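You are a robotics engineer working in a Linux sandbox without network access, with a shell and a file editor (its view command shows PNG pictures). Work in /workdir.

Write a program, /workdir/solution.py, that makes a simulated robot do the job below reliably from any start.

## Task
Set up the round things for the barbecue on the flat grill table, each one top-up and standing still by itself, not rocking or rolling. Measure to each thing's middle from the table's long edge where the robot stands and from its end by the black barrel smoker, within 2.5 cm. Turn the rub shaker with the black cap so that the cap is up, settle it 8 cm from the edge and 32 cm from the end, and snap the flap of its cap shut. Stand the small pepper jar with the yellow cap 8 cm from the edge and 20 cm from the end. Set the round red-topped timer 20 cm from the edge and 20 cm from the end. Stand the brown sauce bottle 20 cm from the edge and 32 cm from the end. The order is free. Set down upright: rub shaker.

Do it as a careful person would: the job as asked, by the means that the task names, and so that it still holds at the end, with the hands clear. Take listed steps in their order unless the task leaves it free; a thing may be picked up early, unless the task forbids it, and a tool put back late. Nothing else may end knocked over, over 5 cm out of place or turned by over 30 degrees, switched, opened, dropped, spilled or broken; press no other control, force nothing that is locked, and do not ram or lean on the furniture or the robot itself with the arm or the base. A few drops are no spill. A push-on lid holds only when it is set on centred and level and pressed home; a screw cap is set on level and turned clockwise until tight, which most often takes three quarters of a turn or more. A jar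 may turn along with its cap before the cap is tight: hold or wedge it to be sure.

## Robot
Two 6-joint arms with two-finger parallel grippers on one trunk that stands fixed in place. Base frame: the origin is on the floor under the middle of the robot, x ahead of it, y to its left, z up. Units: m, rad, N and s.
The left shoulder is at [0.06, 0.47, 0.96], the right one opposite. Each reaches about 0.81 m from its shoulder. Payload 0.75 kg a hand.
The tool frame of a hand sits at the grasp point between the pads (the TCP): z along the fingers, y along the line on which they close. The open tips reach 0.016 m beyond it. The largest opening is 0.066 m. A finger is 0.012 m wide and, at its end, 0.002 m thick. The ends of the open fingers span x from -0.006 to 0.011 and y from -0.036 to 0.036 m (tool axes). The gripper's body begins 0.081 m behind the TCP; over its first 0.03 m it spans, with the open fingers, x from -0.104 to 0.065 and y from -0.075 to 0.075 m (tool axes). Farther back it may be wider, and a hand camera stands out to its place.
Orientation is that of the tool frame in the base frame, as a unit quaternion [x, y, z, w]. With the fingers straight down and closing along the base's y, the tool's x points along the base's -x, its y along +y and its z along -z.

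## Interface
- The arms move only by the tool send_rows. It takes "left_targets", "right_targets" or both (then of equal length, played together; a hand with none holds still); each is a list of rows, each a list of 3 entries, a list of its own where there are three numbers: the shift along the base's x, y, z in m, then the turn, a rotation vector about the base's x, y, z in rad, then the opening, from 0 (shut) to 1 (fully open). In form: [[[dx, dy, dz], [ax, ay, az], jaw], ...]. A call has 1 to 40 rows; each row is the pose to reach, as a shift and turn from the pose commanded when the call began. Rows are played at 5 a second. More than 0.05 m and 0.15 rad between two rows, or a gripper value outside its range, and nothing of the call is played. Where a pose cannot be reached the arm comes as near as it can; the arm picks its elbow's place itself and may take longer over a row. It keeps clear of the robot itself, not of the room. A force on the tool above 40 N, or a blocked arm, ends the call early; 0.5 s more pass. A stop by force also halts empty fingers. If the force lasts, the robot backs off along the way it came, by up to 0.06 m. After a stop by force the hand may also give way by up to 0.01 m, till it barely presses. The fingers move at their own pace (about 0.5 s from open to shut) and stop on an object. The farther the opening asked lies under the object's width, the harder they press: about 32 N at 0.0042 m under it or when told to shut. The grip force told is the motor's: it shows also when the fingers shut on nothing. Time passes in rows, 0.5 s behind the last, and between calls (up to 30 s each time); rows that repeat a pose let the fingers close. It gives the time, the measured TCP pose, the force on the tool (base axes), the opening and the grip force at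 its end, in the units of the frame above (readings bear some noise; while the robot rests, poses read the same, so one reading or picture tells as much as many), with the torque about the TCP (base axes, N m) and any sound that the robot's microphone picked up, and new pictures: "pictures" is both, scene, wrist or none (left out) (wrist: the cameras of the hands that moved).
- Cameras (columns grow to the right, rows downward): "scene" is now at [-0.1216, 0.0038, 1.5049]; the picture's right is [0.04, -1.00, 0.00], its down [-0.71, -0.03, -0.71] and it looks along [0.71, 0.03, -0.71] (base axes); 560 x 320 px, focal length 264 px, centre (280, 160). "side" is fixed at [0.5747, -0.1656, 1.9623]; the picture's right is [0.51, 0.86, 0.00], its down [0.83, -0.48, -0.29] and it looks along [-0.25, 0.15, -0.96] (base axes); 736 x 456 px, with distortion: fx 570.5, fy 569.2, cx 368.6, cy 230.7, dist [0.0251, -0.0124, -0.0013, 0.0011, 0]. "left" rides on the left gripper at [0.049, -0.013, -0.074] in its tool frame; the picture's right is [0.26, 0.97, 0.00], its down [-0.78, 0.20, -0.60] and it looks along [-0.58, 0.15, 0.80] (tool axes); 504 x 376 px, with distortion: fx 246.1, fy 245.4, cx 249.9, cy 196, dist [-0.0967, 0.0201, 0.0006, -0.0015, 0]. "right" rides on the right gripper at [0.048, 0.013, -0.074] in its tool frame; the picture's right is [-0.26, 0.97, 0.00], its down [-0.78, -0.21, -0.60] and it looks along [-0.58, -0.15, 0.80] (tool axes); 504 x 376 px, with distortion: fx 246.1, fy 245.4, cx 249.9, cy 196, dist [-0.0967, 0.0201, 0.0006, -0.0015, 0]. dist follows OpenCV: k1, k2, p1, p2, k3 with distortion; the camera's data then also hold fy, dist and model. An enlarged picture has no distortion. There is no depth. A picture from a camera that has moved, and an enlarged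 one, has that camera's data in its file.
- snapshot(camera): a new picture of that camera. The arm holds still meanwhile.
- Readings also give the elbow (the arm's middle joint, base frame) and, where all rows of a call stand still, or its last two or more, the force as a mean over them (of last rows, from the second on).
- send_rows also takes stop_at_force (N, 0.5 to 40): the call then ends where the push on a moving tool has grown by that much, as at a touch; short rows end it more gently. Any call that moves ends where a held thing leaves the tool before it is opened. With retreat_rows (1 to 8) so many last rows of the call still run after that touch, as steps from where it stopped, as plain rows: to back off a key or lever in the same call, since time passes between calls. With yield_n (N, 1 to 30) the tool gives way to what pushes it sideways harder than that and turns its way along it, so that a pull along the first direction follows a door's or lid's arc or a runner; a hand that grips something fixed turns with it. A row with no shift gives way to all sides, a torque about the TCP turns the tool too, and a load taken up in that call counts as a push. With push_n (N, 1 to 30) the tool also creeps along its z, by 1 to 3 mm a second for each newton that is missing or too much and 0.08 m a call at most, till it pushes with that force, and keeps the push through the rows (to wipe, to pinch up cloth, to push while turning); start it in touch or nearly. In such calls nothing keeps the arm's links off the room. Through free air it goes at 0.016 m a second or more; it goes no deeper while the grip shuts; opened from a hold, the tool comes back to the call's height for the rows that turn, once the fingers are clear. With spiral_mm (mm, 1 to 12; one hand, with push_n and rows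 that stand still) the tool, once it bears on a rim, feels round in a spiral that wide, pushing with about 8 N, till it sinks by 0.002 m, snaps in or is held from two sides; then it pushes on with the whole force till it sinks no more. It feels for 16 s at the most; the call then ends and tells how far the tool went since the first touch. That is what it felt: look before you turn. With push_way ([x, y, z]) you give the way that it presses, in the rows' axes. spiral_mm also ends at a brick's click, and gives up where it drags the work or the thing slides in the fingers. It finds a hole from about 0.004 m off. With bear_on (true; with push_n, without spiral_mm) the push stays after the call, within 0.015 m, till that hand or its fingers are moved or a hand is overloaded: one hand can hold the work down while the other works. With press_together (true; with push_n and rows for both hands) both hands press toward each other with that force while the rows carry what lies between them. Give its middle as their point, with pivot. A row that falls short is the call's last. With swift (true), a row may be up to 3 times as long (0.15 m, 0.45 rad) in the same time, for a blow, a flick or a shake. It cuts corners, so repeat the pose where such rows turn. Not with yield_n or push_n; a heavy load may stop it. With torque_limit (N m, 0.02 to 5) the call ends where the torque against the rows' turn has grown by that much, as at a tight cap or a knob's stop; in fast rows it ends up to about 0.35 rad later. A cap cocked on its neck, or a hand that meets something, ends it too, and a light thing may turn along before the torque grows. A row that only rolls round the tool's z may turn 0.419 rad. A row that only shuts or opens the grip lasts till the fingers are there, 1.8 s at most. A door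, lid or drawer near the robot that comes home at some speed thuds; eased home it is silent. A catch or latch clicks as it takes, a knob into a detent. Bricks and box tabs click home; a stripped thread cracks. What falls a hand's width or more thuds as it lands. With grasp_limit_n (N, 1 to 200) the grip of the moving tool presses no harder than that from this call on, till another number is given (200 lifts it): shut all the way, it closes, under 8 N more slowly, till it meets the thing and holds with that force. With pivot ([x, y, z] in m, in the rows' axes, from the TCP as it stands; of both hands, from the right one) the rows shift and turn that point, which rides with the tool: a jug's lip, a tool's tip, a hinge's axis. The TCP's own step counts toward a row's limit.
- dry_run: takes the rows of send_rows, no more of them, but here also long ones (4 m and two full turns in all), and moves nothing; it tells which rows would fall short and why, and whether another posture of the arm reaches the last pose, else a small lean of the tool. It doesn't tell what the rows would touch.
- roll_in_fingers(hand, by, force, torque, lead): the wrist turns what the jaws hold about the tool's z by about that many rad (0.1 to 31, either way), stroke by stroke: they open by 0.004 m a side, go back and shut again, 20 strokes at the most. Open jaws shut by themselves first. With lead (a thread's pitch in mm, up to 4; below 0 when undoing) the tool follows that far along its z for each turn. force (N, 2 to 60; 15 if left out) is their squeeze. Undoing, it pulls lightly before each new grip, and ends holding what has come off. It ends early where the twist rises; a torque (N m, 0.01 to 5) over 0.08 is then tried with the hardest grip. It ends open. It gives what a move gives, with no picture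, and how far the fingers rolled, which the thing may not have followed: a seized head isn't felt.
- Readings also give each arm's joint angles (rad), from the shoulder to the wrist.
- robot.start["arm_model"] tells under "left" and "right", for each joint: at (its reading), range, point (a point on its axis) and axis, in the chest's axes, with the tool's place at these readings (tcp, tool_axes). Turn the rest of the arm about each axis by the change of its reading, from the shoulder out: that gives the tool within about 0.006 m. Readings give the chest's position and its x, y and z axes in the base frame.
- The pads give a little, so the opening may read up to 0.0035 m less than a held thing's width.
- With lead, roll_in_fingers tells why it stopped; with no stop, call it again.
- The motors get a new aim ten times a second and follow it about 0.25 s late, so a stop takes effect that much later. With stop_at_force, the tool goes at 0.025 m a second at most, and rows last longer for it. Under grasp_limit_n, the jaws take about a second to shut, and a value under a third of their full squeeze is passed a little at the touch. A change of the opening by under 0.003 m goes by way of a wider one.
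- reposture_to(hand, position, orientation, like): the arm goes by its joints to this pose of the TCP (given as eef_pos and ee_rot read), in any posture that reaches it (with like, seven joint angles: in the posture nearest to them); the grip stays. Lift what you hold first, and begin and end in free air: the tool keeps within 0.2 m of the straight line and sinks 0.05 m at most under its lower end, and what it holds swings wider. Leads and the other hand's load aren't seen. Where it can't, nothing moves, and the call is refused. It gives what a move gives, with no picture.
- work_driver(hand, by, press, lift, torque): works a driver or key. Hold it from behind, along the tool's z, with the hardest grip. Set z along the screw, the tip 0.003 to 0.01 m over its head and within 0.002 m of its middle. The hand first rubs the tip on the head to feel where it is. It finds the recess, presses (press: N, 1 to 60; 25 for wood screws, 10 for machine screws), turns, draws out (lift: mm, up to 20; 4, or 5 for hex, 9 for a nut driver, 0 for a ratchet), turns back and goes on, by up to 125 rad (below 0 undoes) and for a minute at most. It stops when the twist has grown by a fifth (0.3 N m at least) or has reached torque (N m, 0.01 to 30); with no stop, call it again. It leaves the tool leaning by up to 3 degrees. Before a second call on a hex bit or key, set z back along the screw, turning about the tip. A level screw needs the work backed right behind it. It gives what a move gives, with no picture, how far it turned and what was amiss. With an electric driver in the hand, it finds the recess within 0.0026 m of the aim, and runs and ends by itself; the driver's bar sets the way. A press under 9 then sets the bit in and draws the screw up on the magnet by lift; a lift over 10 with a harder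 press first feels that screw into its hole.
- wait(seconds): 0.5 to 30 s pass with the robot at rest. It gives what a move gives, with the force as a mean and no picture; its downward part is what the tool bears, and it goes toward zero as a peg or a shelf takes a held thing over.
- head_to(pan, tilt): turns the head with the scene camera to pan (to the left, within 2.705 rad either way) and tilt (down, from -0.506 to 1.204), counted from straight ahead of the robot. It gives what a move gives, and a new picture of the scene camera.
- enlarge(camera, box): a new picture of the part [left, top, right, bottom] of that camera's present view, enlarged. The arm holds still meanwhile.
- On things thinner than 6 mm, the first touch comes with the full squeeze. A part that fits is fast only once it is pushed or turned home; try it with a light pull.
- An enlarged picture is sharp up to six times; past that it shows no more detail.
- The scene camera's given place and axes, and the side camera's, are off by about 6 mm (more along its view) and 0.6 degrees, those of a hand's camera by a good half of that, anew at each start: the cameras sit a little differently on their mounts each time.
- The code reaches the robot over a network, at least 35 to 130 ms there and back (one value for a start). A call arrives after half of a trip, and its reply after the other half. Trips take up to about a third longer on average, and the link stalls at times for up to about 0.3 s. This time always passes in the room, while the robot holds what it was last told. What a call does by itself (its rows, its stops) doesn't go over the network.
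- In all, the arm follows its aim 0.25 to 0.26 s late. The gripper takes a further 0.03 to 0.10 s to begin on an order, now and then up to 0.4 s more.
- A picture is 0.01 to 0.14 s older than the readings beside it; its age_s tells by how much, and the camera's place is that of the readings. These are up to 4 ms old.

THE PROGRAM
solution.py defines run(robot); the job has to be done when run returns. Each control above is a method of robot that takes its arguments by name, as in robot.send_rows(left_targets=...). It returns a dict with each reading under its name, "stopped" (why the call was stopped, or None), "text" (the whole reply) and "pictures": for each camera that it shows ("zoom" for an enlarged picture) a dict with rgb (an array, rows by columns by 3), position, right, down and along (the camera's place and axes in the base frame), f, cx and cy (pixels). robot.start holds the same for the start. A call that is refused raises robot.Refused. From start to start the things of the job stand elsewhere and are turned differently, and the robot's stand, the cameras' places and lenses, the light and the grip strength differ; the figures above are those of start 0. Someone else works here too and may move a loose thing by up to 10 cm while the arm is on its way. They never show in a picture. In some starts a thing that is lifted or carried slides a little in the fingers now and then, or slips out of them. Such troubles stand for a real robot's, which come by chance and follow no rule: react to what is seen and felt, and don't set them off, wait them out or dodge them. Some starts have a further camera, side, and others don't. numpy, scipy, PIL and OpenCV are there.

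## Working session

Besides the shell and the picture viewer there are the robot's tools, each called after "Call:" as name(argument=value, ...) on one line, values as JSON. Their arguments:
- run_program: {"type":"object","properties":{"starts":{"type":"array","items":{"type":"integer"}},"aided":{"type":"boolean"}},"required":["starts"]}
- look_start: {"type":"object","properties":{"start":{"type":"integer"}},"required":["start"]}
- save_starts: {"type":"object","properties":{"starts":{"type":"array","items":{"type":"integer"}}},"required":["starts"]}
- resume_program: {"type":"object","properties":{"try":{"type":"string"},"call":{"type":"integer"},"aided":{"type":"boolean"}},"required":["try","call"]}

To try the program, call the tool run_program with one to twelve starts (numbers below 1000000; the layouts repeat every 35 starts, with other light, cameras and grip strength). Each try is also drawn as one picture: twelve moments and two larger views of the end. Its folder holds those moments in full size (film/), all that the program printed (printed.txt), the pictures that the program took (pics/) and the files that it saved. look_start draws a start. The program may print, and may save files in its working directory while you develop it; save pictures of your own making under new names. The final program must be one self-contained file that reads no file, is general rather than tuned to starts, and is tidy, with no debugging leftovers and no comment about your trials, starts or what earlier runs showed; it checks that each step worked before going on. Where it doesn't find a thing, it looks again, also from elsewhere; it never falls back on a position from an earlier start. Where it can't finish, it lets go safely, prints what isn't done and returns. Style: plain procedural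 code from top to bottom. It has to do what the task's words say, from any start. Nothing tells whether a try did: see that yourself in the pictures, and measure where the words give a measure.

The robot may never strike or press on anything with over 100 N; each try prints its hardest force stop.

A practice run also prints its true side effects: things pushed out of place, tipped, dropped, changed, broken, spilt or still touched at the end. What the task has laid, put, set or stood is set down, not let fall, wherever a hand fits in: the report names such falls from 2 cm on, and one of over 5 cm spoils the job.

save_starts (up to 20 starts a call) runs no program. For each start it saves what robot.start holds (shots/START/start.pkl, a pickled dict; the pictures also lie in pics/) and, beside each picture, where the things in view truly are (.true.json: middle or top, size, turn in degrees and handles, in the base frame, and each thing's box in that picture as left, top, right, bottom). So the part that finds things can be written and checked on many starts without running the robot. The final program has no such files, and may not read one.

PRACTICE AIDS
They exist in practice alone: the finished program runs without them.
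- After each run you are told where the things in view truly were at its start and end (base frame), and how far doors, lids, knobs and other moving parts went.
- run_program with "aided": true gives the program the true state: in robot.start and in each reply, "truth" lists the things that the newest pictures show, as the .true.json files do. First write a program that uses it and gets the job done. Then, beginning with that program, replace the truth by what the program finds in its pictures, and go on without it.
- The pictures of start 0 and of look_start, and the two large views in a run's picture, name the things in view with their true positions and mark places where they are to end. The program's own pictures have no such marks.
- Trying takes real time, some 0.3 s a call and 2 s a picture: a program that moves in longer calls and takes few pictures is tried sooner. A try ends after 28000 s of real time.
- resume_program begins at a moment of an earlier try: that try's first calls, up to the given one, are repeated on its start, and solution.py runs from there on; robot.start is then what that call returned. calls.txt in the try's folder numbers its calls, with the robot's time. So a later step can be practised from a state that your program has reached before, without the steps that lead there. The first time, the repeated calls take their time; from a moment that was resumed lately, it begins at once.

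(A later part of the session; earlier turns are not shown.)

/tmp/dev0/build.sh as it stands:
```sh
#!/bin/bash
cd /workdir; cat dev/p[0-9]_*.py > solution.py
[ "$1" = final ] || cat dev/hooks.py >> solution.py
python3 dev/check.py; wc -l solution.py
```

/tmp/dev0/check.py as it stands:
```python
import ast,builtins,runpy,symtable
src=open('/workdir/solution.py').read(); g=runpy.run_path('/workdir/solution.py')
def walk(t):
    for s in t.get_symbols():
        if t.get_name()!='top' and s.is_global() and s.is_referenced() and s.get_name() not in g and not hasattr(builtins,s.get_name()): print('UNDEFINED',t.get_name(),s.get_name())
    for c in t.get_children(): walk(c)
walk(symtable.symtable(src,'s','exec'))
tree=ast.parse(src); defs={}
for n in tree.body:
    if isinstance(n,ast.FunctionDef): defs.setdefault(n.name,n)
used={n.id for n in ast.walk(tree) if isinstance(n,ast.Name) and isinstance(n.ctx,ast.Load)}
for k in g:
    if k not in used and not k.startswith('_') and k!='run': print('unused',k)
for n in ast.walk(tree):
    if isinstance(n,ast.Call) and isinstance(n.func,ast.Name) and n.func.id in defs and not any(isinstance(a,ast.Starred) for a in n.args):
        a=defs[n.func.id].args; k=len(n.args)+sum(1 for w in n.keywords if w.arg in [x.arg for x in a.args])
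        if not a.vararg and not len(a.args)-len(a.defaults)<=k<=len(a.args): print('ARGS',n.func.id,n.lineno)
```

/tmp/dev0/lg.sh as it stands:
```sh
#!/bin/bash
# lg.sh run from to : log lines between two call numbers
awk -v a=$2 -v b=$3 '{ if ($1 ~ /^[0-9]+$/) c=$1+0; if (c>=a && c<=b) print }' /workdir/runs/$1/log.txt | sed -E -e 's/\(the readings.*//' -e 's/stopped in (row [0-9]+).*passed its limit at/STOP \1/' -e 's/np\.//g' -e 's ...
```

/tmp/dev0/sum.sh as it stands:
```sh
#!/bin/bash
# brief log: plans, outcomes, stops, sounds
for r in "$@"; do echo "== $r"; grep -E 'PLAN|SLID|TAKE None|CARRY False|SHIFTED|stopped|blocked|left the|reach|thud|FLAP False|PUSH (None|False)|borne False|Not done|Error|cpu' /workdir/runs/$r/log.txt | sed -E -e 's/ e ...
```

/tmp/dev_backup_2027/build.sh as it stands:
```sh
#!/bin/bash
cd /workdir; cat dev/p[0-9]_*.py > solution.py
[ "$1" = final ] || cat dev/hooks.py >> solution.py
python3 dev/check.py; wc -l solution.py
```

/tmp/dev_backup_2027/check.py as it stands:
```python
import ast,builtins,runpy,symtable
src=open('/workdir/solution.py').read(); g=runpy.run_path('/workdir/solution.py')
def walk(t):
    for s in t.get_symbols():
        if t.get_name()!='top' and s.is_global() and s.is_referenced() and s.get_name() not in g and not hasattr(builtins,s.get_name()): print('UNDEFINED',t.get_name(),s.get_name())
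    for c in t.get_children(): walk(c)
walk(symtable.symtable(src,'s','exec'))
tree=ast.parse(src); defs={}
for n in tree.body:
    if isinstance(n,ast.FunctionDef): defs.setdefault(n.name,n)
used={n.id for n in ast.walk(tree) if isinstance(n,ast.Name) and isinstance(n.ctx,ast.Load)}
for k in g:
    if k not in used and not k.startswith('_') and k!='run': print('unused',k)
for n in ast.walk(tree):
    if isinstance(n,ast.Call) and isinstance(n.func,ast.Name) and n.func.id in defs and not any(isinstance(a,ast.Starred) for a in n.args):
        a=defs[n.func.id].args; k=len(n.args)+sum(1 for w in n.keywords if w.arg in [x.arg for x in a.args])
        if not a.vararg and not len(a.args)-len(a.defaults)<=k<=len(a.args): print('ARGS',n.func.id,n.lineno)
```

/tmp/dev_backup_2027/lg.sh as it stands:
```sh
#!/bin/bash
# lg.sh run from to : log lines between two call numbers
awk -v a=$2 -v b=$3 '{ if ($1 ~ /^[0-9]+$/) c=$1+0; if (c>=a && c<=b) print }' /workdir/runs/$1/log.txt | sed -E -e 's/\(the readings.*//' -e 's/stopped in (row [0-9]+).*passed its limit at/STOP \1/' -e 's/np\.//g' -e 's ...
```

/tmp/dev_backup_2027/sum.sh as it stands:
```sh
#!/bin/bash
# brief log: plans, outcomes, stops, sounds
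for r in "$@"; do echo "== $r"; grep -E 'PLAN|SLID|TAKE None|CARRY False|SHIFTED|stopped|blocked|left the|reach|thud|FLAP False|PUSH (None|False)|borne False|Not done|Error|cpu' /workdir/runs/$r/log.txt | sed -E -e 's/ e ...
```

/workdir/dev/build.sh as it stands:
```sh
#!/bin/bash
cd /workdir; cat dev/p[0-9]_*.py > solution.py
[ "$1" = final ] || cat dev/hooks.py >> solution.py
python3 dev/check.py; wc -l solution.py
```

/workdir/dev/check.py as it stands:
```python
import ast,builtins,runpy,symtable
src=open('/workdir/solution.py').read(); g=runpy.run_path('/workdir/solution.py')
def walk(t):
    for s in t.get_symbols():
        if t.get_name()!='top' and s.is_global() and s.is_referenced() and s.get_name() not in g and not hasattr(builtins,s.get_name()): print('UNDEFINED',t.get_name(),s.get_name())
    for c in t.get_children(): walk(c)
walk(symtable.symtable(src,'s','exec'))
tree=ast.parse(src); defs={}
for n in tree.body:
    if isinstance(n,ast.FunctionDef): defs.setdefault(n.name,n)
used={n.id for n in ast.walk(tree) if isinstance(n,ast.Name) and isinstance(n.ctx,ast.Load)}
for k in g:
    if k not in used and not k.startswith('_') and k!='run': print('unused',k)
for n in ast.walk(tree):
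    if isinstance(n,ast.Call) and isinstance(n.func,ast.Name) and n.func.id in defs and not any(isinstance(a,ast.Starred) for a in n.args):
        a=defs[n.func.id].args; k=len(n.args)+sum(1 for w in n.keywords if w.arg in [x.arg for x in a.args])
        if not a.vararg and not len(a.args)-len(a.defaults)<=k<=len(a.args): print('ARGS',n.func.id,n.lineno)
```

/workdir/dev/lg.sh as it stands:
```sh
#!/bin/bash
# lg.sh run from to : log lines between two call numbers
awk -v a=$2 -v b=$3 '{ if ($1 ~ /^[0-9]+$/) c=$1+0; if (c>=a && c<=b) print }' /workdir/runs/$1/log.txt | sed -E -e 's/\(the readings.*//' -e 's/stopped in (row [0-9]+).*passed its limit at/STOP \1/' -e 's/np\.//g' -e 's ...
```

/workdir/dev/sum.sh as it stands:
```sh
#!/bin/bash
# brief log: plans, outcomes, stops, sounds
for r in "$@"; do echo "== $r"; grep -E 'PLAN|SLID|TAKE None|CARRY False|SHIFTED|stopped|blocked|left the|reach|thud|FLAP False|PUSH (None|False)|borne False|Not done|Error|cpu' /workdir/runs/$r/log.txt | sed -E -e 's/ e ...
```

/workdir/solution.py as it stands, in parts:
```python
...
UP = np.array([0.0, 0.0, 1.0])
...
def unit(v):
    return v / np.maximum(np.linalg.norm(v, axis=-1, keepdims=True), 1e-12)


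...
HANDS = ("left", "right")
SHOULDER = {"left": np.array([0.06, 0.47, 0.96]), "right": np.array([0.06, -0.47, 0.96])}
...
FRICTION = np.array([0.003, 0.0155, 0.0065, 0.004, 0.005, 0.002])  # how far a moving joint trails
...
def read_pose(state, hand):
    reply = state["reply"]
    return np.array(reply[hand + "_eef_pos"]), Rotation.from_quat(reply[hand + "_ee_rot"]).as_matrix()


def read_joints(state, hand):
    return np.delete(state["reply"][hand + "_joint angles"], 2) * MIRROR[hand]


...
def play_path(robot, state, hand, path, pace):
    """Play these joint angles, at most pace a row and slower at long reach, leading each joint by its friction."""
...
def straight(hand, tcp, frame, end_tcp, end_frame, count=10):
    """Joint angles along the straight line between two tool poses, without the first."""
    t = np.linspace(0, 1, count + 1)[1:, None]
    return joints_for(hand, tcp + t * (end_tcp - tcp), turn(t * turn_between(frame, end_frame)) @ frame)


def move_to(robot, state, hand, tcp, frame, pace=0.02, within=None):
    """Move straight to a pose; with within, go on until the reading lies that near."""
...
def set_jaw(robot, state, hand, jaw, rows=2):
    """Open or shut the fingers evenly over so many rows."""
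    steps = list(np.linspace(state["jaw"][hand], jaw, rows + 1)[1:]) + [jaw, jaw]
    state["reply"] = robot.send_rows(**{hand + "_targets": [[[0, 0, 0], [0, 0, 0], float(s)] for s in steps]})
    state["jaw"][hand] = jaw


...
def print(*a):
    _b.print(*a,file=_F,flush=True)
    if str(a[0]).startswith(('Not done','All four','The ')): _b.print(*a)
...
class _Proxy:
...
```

```bash
cd /workdir; W=125 dev/sum.sh 029_start73 029_start74 029_start76 029_start77 029_start78 029_start85 029_start89 029_start54; grep -n 'TRUTH dial' -B6 -A3 runs/029_start89/log.txt | grep -v merged | cut -c1-170 | head -60
```

```text
== 029_start73
PLAN timer/l c0.5 sl0.95 az-30>-40 [ 0.4076 -0.0797 0.8 ]
PLAN jar/r c3.9 sl0.70 az50>100 [ 0.2797 -0.084 0.8 ]
PLAN shaker/l c3.0 sl0.40 az-1>-140 [0.2794 0.0363 0.8 ]
PLAN bottle/l c0.5 sl0.65 az-80>-100 [0.4006 0.0356 0.8 ]
PLAN shaker/l c0.6 sl0.70 az-10>-10 [0.2777 0.0337 0.8 ]
cpu 40
== 029_start74
PLAN jar/r c0.4 sl0.85 az100>120 [ 0.2781 -0.2261 0.8 ]
SLID
PLAN timer/r c6.4 sl0.68 az60>80 [ 0.404 -0.225 0.8 ]
PLAN shaker/l c3.0 sl0.40 az-1>-120 [ 0.286 -0.1081 0.8 ]
PLAN bottle/l c1.0 sl0.35 az-50>-90 [ 0.4039 -0.1093 0.8 ]
126 mv l [0.6384 0.0588 0.9618] F [4.9, -3.1, -0.8] w 0.056 STOP row 5 40 N 
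130 mv l [0.6374 0.0585 0.9663] F [-1.9, 0.6, -0.8] w 0.056 STOP row 5 40 N 
133 mv l [0.6335 0.0574 0.9618] F [-8.8, 5.0, -1.3] w 0.056 STOP row 4 40 N 
cpu 41
== 029_start76
PLAN jar/r c0.4 sl0.85 az0>0 [ 0.2873 -0.2333 0.8 ]
PLAN timer/r c5.1 sl0.68 az60>80 [ 0.411 -0.2354 0.8 ]
PLAN jar/r c0.4 sl1.00 az140>140 [ 0.285 -0.2305 0.8 ]
PLAN shaker/l c3.0 sl0.40 az-1>-120 [ 0.2828 -0.1119 0.8 ]
PLAN bottle/l c1.0 sl0.20 az-50>-90 [ 0.4007 -0.1136 0.8 ]
154 mv l [0.6604 0.0761 0.9608] F [-2.6, 0.8, -0.7] w 0.057 STOP row 3 40 N 
159 mv l [0.6633 0.0774 0.966 ] F [-6.5, 4.3, -0.6] w 0.057 STOP row 3 40 N 
161 mv l [0.6481 0.0703 0.9557] F [-18.8, 9.8, 1.0] w 0.057 STOP row 5 40 N 
cpu 44
== 029_start77
PLAN timer/r c0.5 sl0.95 az-10>-10 [ 0.4085 -0.2325 0.8 ]
TAKE None
PLAN timer/r c0.5 sl0.95 az-10>-10 [ 0.3979 -0.2218 0.8 ]
32 mv r [ 0.3994 -0.2165 0.8537] F [-1.5, -2.3, 0.2] w 0.0607 STOP row 5 40 N 
SLID
PLAN jar/r c0.6 sl0.85 az0>0 [ 0.2766 -0.221 0.8 ]
PLAN shaker/l c3.0 sl0.40 az-2>-120 [ 0.2759 -0.1003 0.8 ]
PLAN bottle/l c0.4 sl0.65 az-50>-80 [ 0.3978 -0.1014 0.8 ]
PLAN shaker/r c0.5 sl0.70 az-30>-30 [ 0.2776 -0.1022 0.8 ]
cpu 55
== 029_start78
PLAN timer/l c2.8 sl0.95 az-60>-40 [ 0.4364 -0.0772 0.8 ]
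TAKE None
PLAN timer/l c3.7 sl0.95 az-60>-40 [ 0.4511 -0.077 0.8 ]
PLAN jar/l c0.4 sl1.00 az-40>-60 [ 0.3335 -0.0792 0.8 ]
PLAN bottle/l c0.9 sl0.20 az-0>0 [0.4528 0.0403 0.8 ]
97 mv l [0.7384 0.2035 0.9632] F [-6.0, 2.8, -0.8] w 0.0552 STOP row 3 40 N 
101 mv l [0.739 0.2033 0.9647] F [-0.2, 1.3, -0.7] w 0.0552 STOP row 5 40 N 
104 mv l [0.736 0.2014 0.9613] F [-18.1, 8.0, -1.1] w 0.0552 STOP row 4 40 N 
PLAN bottle/r c0.3 sl0.65 az40>40 [0.4543 0.0387 0.8 ]
PLAN shaker/l c3.8 sl0.40 az-28>-80 [0.3357 0.0363 0.8 ]
cpu 65
== 029_start85
PLAN timer/r c0.5 sl0.95 az-20>-20 [ 0.4061 -0.244 0.8 ]
TAKE None
PLAN timer/r c0.5 sl0.95 az-10>-10 [ 0.3982 -0.2307 0.8 ]
PLAN jar/r c0.6 sl0.85 az40>0 [ 0.2763 -0.2284 0.8 ]
PLAN jar/r c0.5 sl1.00 az160>140 [ 0.2726 -0.2268 0.8 ]
PLAN shaker/l c2.6 sl0.40 az-27>-120 [ 0.2735 -0.1091 0.8 ]
PLAN bottle/l c0.7 sl0.50 az-50>-90 [ 0.3956 -0.1094 0.8 ]
cpu 58
== 029_start89
PLAN bottle/l c0.6 sl0.80 az-30>-50 [ 0.3799 -0.0106 0.8 ]
PLAN timer/l c5.7 sl0.68 az-70>-50 [ 0.3377 -0.1794 0.8 ]
SHIFTED {'timer': (([0.5549, 0.1468, 0.8 ]), ([ 0.0006, -0. , 1. ]))}
TAKE None
PLAN timer/l c7.8 sl0.80 az-70>-60 [ 0.3428 -0.182 0.8 ]
PLAN jar/l c1.6 sl0.85 az-40>-10 [ 0.3419 -0.073 0.8 ]
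PLAN bottle/r c0.3 sl0.80 az50>50 [0.4601 0.0475 0.8 ]
PLAN jar/l c0.3 sl0.85 az-50>-50 [ 0.3407 -0.0751 0.8 ]
PLAN timer/r c1.6 sl1.25 az40>40 [ 0.4591 -0.0745 0.8 ]
PLAN shaker/l c3.8 sl0.40 az-28>-80 [0.3369 0.0433 0.8 ]
cpu 153
== 029_start54
PLAN bottle/l c0.6 sl0.80 az-30>-50 [ 0.3661 -0.0148 0.8 ]
TAKE None
PLAN bottle/l c0.6 sl0.80 az-30>-50 [ 0.3905 -0.0129 0.8 ]
PLAN timer/l c5.5 sl0.68 az-70>-50 [ 0.3435 -0.1783 0.8 ]
SLID
PLAN jar/l c1.5 sl1.00 az-50>-20 [ 0.3437 -0.0701 0.8 ]
PLAN bottle/r c0.3 sl0.80 az50>50 [0.4617 0.0506 0.8 ]
PLAN jar/l c0.3 sl0.85 az-50>-50 [ 0.3428 -0.0727 0.8 ]
PLAN timer/r c2.0 sl1.25 az40>40 [ 0.4608 -0.0717 0.8 ]
PLAN shaker/l c4.1 sl0.40 az-28>-90 [0.3374 0.0453 0.8 ]
PLAN shaker/r c0.6 sl0.70 az10>0 [0.3365 0.045 0.8 ]
cpu 116
59-40 SURVEY {'bottle': ([-51.4, -58.5], np.True_), 'jar': ([190.4, 144.4], np.True_), 'timer': ([164.0, 196.9], np.True_), 'shaker': ([150.6, 251.5], np.False_)}
60-PLAN timer/l c5.7 sl0.68 az-70>-50 [ 0.3377 -0.1794  0.8   ]
61-41     mv l [0.5767 0.232  0.9068] err [-6.8  0.9 -7.2] lat -6.0 1.0deg F [4.8, 0.9, 6.3] w 0.066  
62-43    near timer 0.68 vs expected [12.9 -6.5  3.9] axis [0.002 0.001 1.   ]
64-      TRUTH kitchen timer ((0.556, 0.14, 0.817), 0, None)
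65:      TRUTH dial ((0.556, 0.14, 0.848), None, 6.9)
66-44     mv l [0.6108 0.1809 0.8764] err [-1.5  0.2 -3.8] lat -1.3 0.5deg F [-19.2, 6.9, 2.9] w 0.066  
67:      TRUTH dial ((0.556, 0.14, 0.848), None, 6.8)
68-45     mv l [0.6136 0.1814 0.8816] err [1.3 0.7 1.4] lat 1.5 0.5deg F [-14.3, 3.4, -2.1] w 0.066  
69:      TRUTH dial ((0.556, 0.14, 0.848), None, 6.7)
70-46   find timer 0.64
71-SHIFTED {'timer': (array([0.5549, 0.1468, 0.8   ]), array([ 0.0006, -0.    ,  1.    ]))}
72-TAKE None
73:      TRUTH dial ((0.556, 0.14, 0.848), None, 6.5)
74-47     mv l [0.5976 0.2293 0.9149] err [ 1.1  0.2 -7.4] lat 1.2 0.6deg F [21.2, -4.8, -5.6] w 0.066  
75-48     mv l [0.3025 0.4705 1.1772] err [ 2.2  0.5 19.2] lat 0.5 1.8deg F [0.0, -0.6, 2.0] w 0.066  
76-RECON [12.9 -6.5  3.9] [ 0.2638 -0.2728  0.8   ]
77-49   find bottle 0.51 jar 0.59 timer 0.64 shaker 0.39 shaker~ 0.75
78-49 SURVEY {'bottle': ([-51.4, -58.5], np.True_), 'jar': ([190.3, 144.4], np.True_), 'timer': ([98.2, 215.2], np.True_), 'shaker': ([150.6, 251.5], np.False_)}
79-PLAN timer/l c7.8 sl0.80 az-70>-60 [ 0.3428 -0.182   0.8   ]
80:      TRUTH dial ((0.556, 0.14, 0.848), None, 2.3)
81-50     mv l [0.5254 0.234  0.9169] err [-1.2 -2.  -9.5] lat -1.9 1.5deg F [4.2, 0.4, 5.9] w 0.066  
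82-52    near timer 0.64 vs expected [ 3.2 -3.2  4.7] axis [0.007 0.012 1.   ]
84:      TRUTH dial ((0.556, 0.14, 0.848), None, 2.1)
85-53     mv l [0.5413 0.1972 0.8856] err [-3.4  2.6 -1.7] lat -2.2 0.3deg F [-14.5, 6.2, 2.9] w 0.066  
86:      TRUTH dial ((0.556, 0.14, 0.848), None, 1.9)
87-54     mv l [0.5454 0.1951 0.8876] err [0.7 0.5 0.3] lat 0.9 0.5deg F [-15.1, 5.9, 2.0] w 0.066  
88-56    near timer 0.67 vs expected [-2.  -0.6 -0.6] axis [0.006 0.019 1.   ]
90:      TRUTH dial ((0.556, 0.14, 0.848), None, 1.7)
91-57     mv l [0.55   0.1728 0.8631] err [0.5 0.5 0.2] lat 0.7 0.4deg F [-16.2, 5.9, 3.6] w 0.066  
92-59    near timer 0.64 vs expected [-0.2 -0.8 -1.4] axis [ 0.017 -0.001  1.   ]
94:      TRUTH dial ((0.556, 0.14, 0.848), None, 1.5)
95-60     mv l [0.5521 0.165  0.8547] err [0.4 0.6 0.3] lat 0.5 0.2deg F [-11.8, 6.7, 2.9] w 0.066  
96:      TRUTH dial ((0.556, 0.14, 0.848), None, 1.3)
97-61     mv l [0.5586 0.1432 0.828 ] err [-1.7  2.4 -0.5] lat -0.7 0.5deg F [-15.7, 7.6, 6.1] w 0.066  
98-      TRUTH kitchen timer ((0.556, 0.138, 0.817), 0, None)
99:      TRUTH dial ((0.556, 0.138, 0.848), None, 1.1)
100-62     jaw 0.0 0.0608 [0.5595 0.1419 0.8283] 30.8  
101:      TRUTH dial ((0.556, 0.138, 0.848), None, 1.0)
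102-TAKE (array([15.7,  0. , 20.2]), array([ 0.4, -3.6,  2.5]), array([-0.8, -0.5, -1.6]))
103-      TRUTH kitchen timer ((0.552, 0.14, 0.83), 1, None)
104-65     mv l [0.5555 0.1431 0.8414] err [ -4.    1.2 -11.9] lat -3.1 1.5deg F [-2.7, 1.2, -11.1] w 0.0608  
```

```bash
cd /workdir; dev/lg.sh 029_start74 122 140 | grep -v -E 'merged|near' | cut -c1-175; dev/lg.sh 029_start77 27 38 | grep -v -E 'merged|near' | cut -c1-175; grep -h -m1 'stopped in' runs/029_start74/log.txt | cut -c1-600
```

```text
124 mv l [0.6366 0.0566 0.9584] err [-1.2 -3.1 -20.6] lat -3.1 1.9deg F [-2.1, 1.7, -11.6] w 0.056 
 TRUTH sauce bottle ((0.646, 0.066, 0.899), 1
125 mv l [0.6401 0.0603 0.9602] err [2.3 0.6 -18.8] lat 1.9 1.4deg F [23.1, -12.8, -17.3] w 0.056 
 TRUTH sauce bottle ((0.644, 0.064, 0.9), 1
126 mv l [0.6384 0.0588 0.9618] err [0.6 -0.9 -17.2] lat -0.3 1.3deg F [4.9, -3.1, -0.8] w 0.056 STOP row 5 40 N 
 TRUTH sauce bottle ((0.642, 0.066, 0.895), 2
127 mv l [0.6367 0.0603 0.9557] err [-1.1 0.6 -23.3] lat -0.7 2.3deg F [6.0, -2.2, -10.2] w 0.056 
128 held bottle turn 0.0 slide 0.0 aside 0.0
 TRUTH sauce bottle ((0.642, 0.065, 0.905), 3
129 mv l [0.6383 0.0586 0.9665] err [1.8 -1.4 -13.4] lat 0.6 1.0deg F [5.8, -3.6, -16.7] w 0.056 
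 TRUTH sauce bottle ((0.641, 0.064, 0.905), 2
130 mv l [0.6374 0.0585 0.9663] err [0.9 -1.5 -13.6] lat -0.2 1.0deg F [-1.9, 0.6, -0.8] w 0.056 STOP row 5 40 N 
 TRUTH sauce bottle ((0.639, 0.065, 0.9), 3
131 mv l [0.6361 0.0588 0.961 ] err [-0.4 -1.2 -18.9] lat -1.0 1.6deg F [22.7, -12.6, -8.6] w 0.056 
 TRUTH sauce bottle ((0.638, 0.066, 0.901), 4
132 mv l [0.6353 0.0599 0.9623] err [-1.2 -0.1 -17.6] lat -0.9 2.0deg F [11.5, -6.6, -13.6] w 0.056 
 TRUTH sauce bottle ((0.637, 0.064, 0.9), 3
133 mv l [0.6335 0.0574 0.9618] err [240.8 165.6 -18. ] lat 237.5 39.8deg F [-8.8, 5.0, -1.3] w 0.056 STOP row 4 40 N 
 TRUTH sauce bottle ((0.404, -0.107, 0.918), 3
134 mv l [0.3968 -0.1058 0.9766] err [4.1 2.4 -3.2] lat 4.0 1.0deg F [-13.3, 15.7, -1.6] w 0.056 
 TRUTH sauce bottle ((0.4, -0.11, 0.912), 4
135 mv l [0.3926 -0.1076 0.97 ] err [-0.5 0.3 -0.2] lat -0.5 0.5deg F [-0.5, 3.1, 1.3] w 0.056 
136 held bottle turn -0.9 slide -2.7 aside 0.6
CARRY True
 TRUTH sauce bottle ((0.399, -0.11, 0.908), 4
137 mv l [0.3912 -0.1073 0.9664] err [-1.4 0.3 0.4] lat -1.4 0.2deg F [1.2, -3.1, 1.3] w 0.056 
 TRUTH sauce bottle ((0.4, -0.11, 0.905), 4
138 mv l [0.3925 -0.1075 0.9633] err [-0.1 0.1 0.9] lat -0.1 0.3deg F [-3.4, 4.8, 1.3] w 0.056 
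 TRUTH sauce bottle ((0.4, -0.11, 0.9), 4
139 mv l [0.3926 -0.1078 0.9584] err [0. -0.2 -0.9] lat -0.0 0.6deg F [-12.8, 13.3, -0.1] w 0.056 
 TRUTH sauce bottle ((0.4, -0.111, 0.898), 4
140 mv l [0.3923 -0.108 0.9566] err [-0.3 -0.4 2.2] lat -0.3 0.5deg F [-3.5, 3.1, 2.0] w 0.056 
 TRUTH sauce bottle ((0.401, -0.11, 0.897), 4
27 held timer turn 0.0 slide 0.0 aside 0.0
 TRUTH kitchen timer ((0.466, -0.081, 0.84), 0
28 mv r [0.4653 -0.0744 0.8493] err [-0.9 -3.5 -2.2] lat -3.5 0.3deg F [6.9, 12.3, -2.3] w 0.0607 
 TRUTH kitchen timer ((0.397, -0.225, 0.819), 2
 TRUTH dial ((0.397, -0.226, 0.85), None, 0.9)
29 mv r [0.3945 -0.2187 0.8656] err [-0.4 2.2 14.3] lat 1.7 1.1deg F [8.1, 12.4, -7.1] w 0.0607 
 TRUTH kitchen timer ((0.403, -0.224, 0.817), 0
 TRUTH dial ((0.403, -0.224, 0.848), None, -0.0)
30 mv r [0.3997 -0.2167 0.8621] err [4.5 4.8 20.1] lat 4.6 2.6deg F [-8.0, -0.5, 26.2] w 0.061 
31 mv r [0.3999 -0.2167 0.8539] err [4.7 4.8 11.9] lat 4.9 2.1deg F [-6.2, -6.1, 30.9] w 0.0612 
32 mv r [0.3994 -0.2165 0.8537] err [4.2 5. 11.7] lat 5.1 1.9deg F [-1.5, -2.3, 0.2] w 0.0607 STOP row 5 40 N 
33 mv r [0.3996 -0.2167 0.8535] err [4.4 4.8 11.5] lat 4.9 1.9deg F [3.0, 7.3, 17.6] w 0.0607 
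34 held timer turn 2.9 slide -29.3 aside -1.6
SLID
 TRUTH kitchen timer ((0.394, -0.229, 0.828), 1
35 mv r [0.3926 -0.2217 0.8649] err [-6.9 -5.3 -16.5] lat -5.7 2.5deg F [-1.0, -2.2, -10.9] w 0.061 
 TRUTH kitchen timer ((0.404, -0.224, 0.845), 1
36 mv r [0.4007 -0.2166 0.8827] err [1.2 -0.2 1.3] lat -0.1 0.4deg F [1.0, 1.2, -10.0] w 0.0607 
 TRUTH kitchen timer ((0.399, -0.228, 0.845), 2
37 mv r [0.3947 -0.2204 0.8816] err [1.4 0.3 0.9] lat 0.4 0.5deg F [9.6, 10.8, -6.7] w 0.0607 
 TRUTH kitchen timer ((0.397, -0.229, 0.836), 2
38 mv r [0.3929 -0.2208 0.8728] err [-0.7 0.4 1.5] lat 0.3 0.4deg F [2.1, 3.2, 4.6] w 0.0607 
126     mv l [0.6384 0.0588 0.9618] err [  0.6  -0.9 -17.2] lat -0.3 1.3deg F [4.9, -3.1, -0.8] w 0.056 stopped in row 5 (left hand): the force on the tool passed its limit at 40 N (the readings are from after the stop); the commanded pose is now the measured one 
```

```bash
cd /workdir; dev/lg.sh 029_start74 119 124 | grep -E 'jaw|mv|TAKE' | cut -c1-150; dev/build.sh; cat >> solution.py <<'E'

def _test(robot):
    state = {"reply": robot.start, "heard": "", "grip_height": 0.156, "jaw": {"left": 0.0, "right": 1.0},
             "lead": {hand: np.zeros(6) for hand in HANDS}, "mounts": {hand: [] for hand in HANDS}}
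    h='left'; state['lead'][h]=FRICTION*[0,1,-1,0,0,0]
    tcp,frame=read_pose(state,h); out=unit((tcp-SHOULDER[h])*[1,1,0]); print('q',read_joints(state,h))
    for up,o,pace in ((.05,0,.01),(.05,.01,.01),(.05,.01,.005),(.05,-.015,.006),(.06,.006,.015)):
        print('TRY',up,o,pace)
        q0=read_joints(state,h)
        play_path(robot,state,h,straight(h,*read_pose(state,h),tcp+up*UP+o*out,frame),pace); print('dq',read_joints(state,h)-q0)
        t1,f1=read_pose(state,h)
        play_path(robot,state,h,straight(h,t1,f1,t1-.05*out,f1),.018)
        move_to(robot,state,h,tcp+.02*UP-.012*out,frame,.01)
        move_to(robot,state,h,tcp-.0*UP,frame,.006,within=.003)
        set_jaw(robot,state,h,1.0); move_to(robot,state,h,tcp-.03*frame[:,2],frame,.008,within=.003); move_to(robot,state,h,tcp,frame,.008); set_jaw(robot,state,h,0.0,4)
def run(robot): _test(_Proxy(robot))
E
```

```text
119 mv l [0.6188 0.09 0.9643] err [1.8 3.7 -1.1] lat 3.7 0.4deg F [-13.5, 6.1, 1.0] w 0.066 
120 mv l [0.6367 0.0598 0.9543] err [-2. -0.6 1.2] lat -1.9 0.1deg F [-17.0, 10.1, 4.7] w 0.066 
121 jaw 0.0 0.0565 [0.6378 0.0597 0.954 ] 32.8 
TAKE (([147.4, 0. , 54.5]), ([-10.8, -3.7, -2.9]), ([0.6, 2.4, 1. ]))
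124 mv l [0.6366 0.0566 0.9584] err [-1.2 -3.1 -20.6] lat -3.1 1.9deg F [-2.1, 1.7, -11.6] w 0.056 
1554 solution.py
```

Call:
resume_program(try="029_start74", call=123, aided=true)

```text
start 74: the program ran to its end; ended at 329 s after 56 calls; force stops 4, the hardest at 40 N; side effects: sauce bottle is still touched; picture: runs/030_start74/film.png
truly, at the start (base frame, m): barbecue rub shaker middle [0.366, 0.144, 0.834], turned -89.0 degrees; grill table front top [0.33, 0.435, 0.8], turned -90.0 degrees; shaker flap middle [0.284, 0.143, 0.84], turned to 62.0 degrees (shut 0.0, open 130.0); spice jar middle [0.478, -0.098, 0.85], turned -5.0 degrees; kitchen timer middle [0.55, 0.011, 0.817], turned 31.0 degrees; barbecue sauce bottle middle [0.646, 0.066, 0.893], turned 8.0 degrees; lid middle [0.478, -0.098, 0.894], turned -5.0 degrees
truly, at the end (base frame, m): barbecue rub shaker middle [0.289, -0.111, 0.865], turned 48.0 degrees; grill table front top [0.33, 0.435, 0.8], turned -90.0 degrees; shaker flap middle [0.294, -0.108, 0.947], turned to 62.0 degrees (shut 0.0, open 130.0); spice jar middle [0.281, -0.231, 0.85], turned 19.0 degrees; kitchen timer middle [0.399, -0.23, 0.817], turned 52.0 degrees; barbecue sauce bottle middle [0.646, 0.063, 0.893], turned 11.0 degrees; sauce flip lid middle [0.646, 0.062, 0.991], turned to -0.0 degrees (shut 0.0, open 150.0); steel sauce bowl middle [0.69, -0.085, 0.826], turned -90.0 degrees; dinner plate middle [0.36, 0.11, 0.812], turned -90.0 degrees; bacon-wrapped pork roll middle [0.688, 0.384, 0.843]; ham slice middle [0.737, -0.237, 0.803], its own corners [[0.687, -0.187, 0.803], [0.687, -0.287, 0.803], [0.787, -0.287, 0.803], [0.787, -0.187, 0.803]], 100% lying open;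 clear zip bag middle [0.716, 0.387, 0.82], its own corners [[0.605, 0.535, 0.82], [0.579, 0.263, 0.82], [0.828, 0.239, 0.82], [0.854, 0.511, 0.82]], 100% lying open; lid middle [0.281, -0.231, 0.894], turned 19.0 degrees; pounded pork cutlet middle [0.626, -0.286, 0.807]; tongs middle [0.518, -0.286, 0.815], turned -90.0 degrees; black sifter cap middle [0.289, -0.111, 0.925], turned 48.0 degrees
truly, parts that move: shaker flap turns from 0 (shut) to 130 (open) degrees: 62 at the start, 62 to 62 on the way, 62 at the end; dial turns from 0 (shut) to 355 (open) degrees: 0 at the start, 0 to 0 on the way, 0 at the end; sauce flip lid turns from 0 (shut) to 150 (open) degrees: -0 at the start, -0 to -0 on the way, -0 at the end
```

```bash
cd /workdir; dev/build.sh; sed -e 's/(the readings.*//' -e 's/stopped in \(row [0-9]*\).*passed its limit at/STOP \1/' runs/030_start74/log.txt | grep -E 'TRY|dq|^q|mv|bottle' | awk '/TRY/{n=0} n++<7' | tr -s ' ' | cut -c1-150
```

```text
1554 solution.py
q [-0.525 0.768 1.159 -1.408 0.333 1.553]
TRY 0.05 0 0.01
1 mv l [0.6364 0.054 0.9658] err [ -1.4 -5.8 -38.3] lat -5.2 3.4deg F [9.1, -5.7, -16.8] w 0.056 
dq [-0.011 -0.002 -0.073 0.345 0.041 -0.363]
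 TRUTH barbecue sauce bottle ((0.637, 0.064, 0.896), 3, None)
2 mv l [0.6345 0.057 0.9569] err [ 38.9 -25.9 -8.9] lat 14.2 0.7deg F [-17.5, 9.5, -1.9] w 0.056 STOP row 3 40 N 
 TRUTH barbecue sauce bottle ((0.635, 0.068, 0.896), 1, None)
3 mv l [0.6284 0.0634 0.9567] err [ 0.4 -3.3 -17.4] lat -2.0 1.2deg F [21.8, -12.1, -12.2] w 0.056 
TRY 0.05 0.01 0.01
 TRUTH barbecue sauce bottle ((0.654, 0.052, 0.937), 1, None)
12 mv l [0.6451 0.0527 1.0041] err [-0.9 -1.3 0. ] lat -1.5 0.7deg F [-22.9, 11.6, -2.8] w 0.055 
dq [ 0. 0. -0.164 0.442 0.077 -0.476]
 TRUTH barbecue sauce bottle ((0.641, 0.065, 0.894), 3, None)
13 mv l [0.6342 0.0641 0.9623] err [ 29.9 -17.5 -41.8] lat 12.0 3.6deg F [-20.6, 11.9, -0.6] w 0.055 STOP row 7 40 N 
 TRUTH barbecue sauce bottle ((0.64, 0.064, 0.894), 1, None)
TRY 0.05 0.01 0.005
 TRUTH barbecue sauce bottle ((0.652, 0.055, 0.927), 2, None)
23 mv l [0.6447 0.0545 0.9965] err [-1.3 0.5 -7.6] lat -0.8 1.0deg F [-16.6, 9.0, -4.2] w 0.054 
dq [-0.002 0. -0.14 0.454 0.063 -0.48 ]
 TRUTH barbecue sauce bottle ((0.64, 0.065, 0.894), 3, None)
24 mv l [0.6336 0.0652 0.9648] err [ 29.7 -18.2 -31.7] lat 11.3 2.5deg F [-20.9, 10.5, 0.0] w 0.054 STOP row 7 40 N 
 TRUTH barbecue sauce bottle ((0.64, 0.064, 0.894), 1, None)
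TRY 0.05 -0.015 0.006
 TRUTH barbecue sauce bottle ((0.633, 0.071, 0.896), 1, None)
34 mv l [0.6264 0.0688 0.9792] err [ 0.8 0.3 -24.9] lat 0.6 2.3deg F [21.0, -13.0, -11.4] w 0.04 
dq [ 0.007 -0.068 0.035 0.251 0.039 -0.277]
 TRUTH barbecue sauce bottle ((0.593, 0.1, 0.904), 2, None)
35 mv l [0.5855 0.0984 0.9878] err [-0.1 0.7 8.6] lat 0.3 0.5deg F [21.3, -11.8, -10.3] w 0.04 
 TRUTH barbecue sauce bottle ((0.636, 0.067, 0.898), 3, None)
TRY 0.06 0.006 0.015
 TRUTH barbecue sauce bottle ((0.645, 0.061, 0.921), 3, None)
45 mv l [0.6419 0.0558 0.9895] err [ -0.8 -0.5 -24.6] lat -1.2 2.6deg F [-0.2, 1.3, -12.9] w 0.0532 
dq [-0.002 -0.003 -0.126 0.447 0.075 -0.484]
 TRUTH barbecue sauce bottle ((0.637, 0.068, 0.9), 4, None)
46 mv l [0.6355 0.0618 0.968 ] err [ 34.4 -22.9 -21.5] lat 12.5 1.7deg F [-17.5, 8.9, -2.6] w 0.0532 STOP row 5 40 N 
 TRUTH barbecue sauce bottle ((0.637, 0.07, 0.894), 1, None)
```

```bash
cd /workdir; ls; ls dev; wc -l dev/p[0-9]_*.py; cat dev/build.sh
```

```text
dev
log.txt
pics
runs
shots
solution.py
start0
bak_p1.txt
bak_p2.txt
build.sh
cams.py
check.py
chk.py
collect.py
ds.py
ed.py
fing.py
fing2.py
hooks.py
idj.py
idj2.py
kin.py
lg.sh
lib.py
m.png
mont.py
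old_p7_flap.txt
p1_head.py
p2_vision.py
p3_motion.py
p4_plan.py
p5_look.py
p6_handle.py
p7_flap.py
p8_run.py
prof.py
sum.sh
summ.py
summ2.py
survey_hook.py
t1.py
t10.py
t11.py
t12.py
t13.py
t14.py
t15.py
t16.py
t17.py
t18.py
t19.py
t2.py
t20.py
t21.py
t22.py
t23.py
t24.py
t25.py
t26.py
t27.py
t28.py
t29.py
t3.py
t30.py
t31.py
t32.py
t33.py
t34.py
t35.py
t36.py
t37.py
t38.py
t39.py
t4.py
t40.py
t5.py
t6.py
t7.py
t8.py
t9.py
top.py
util.py
   91 dev/p1_head.py
  363 dev/p2_vision.py
  173 dev/p3_motion.py
  265 dev/p4_plan.py
  195 dev/p5_look.py
  163 dev/p6_handle.py
  151 dev/p7_flap.py
   53 dev/p8_run.py
 1454 total
#!/bin/bash
cd /workdir; cat dev/p[0-9]_*.py > solution.py
[ "$1" = final ] || cat dev/hooks.py >> solution.py
python3 dev/check.py; wc -l solution.py
```

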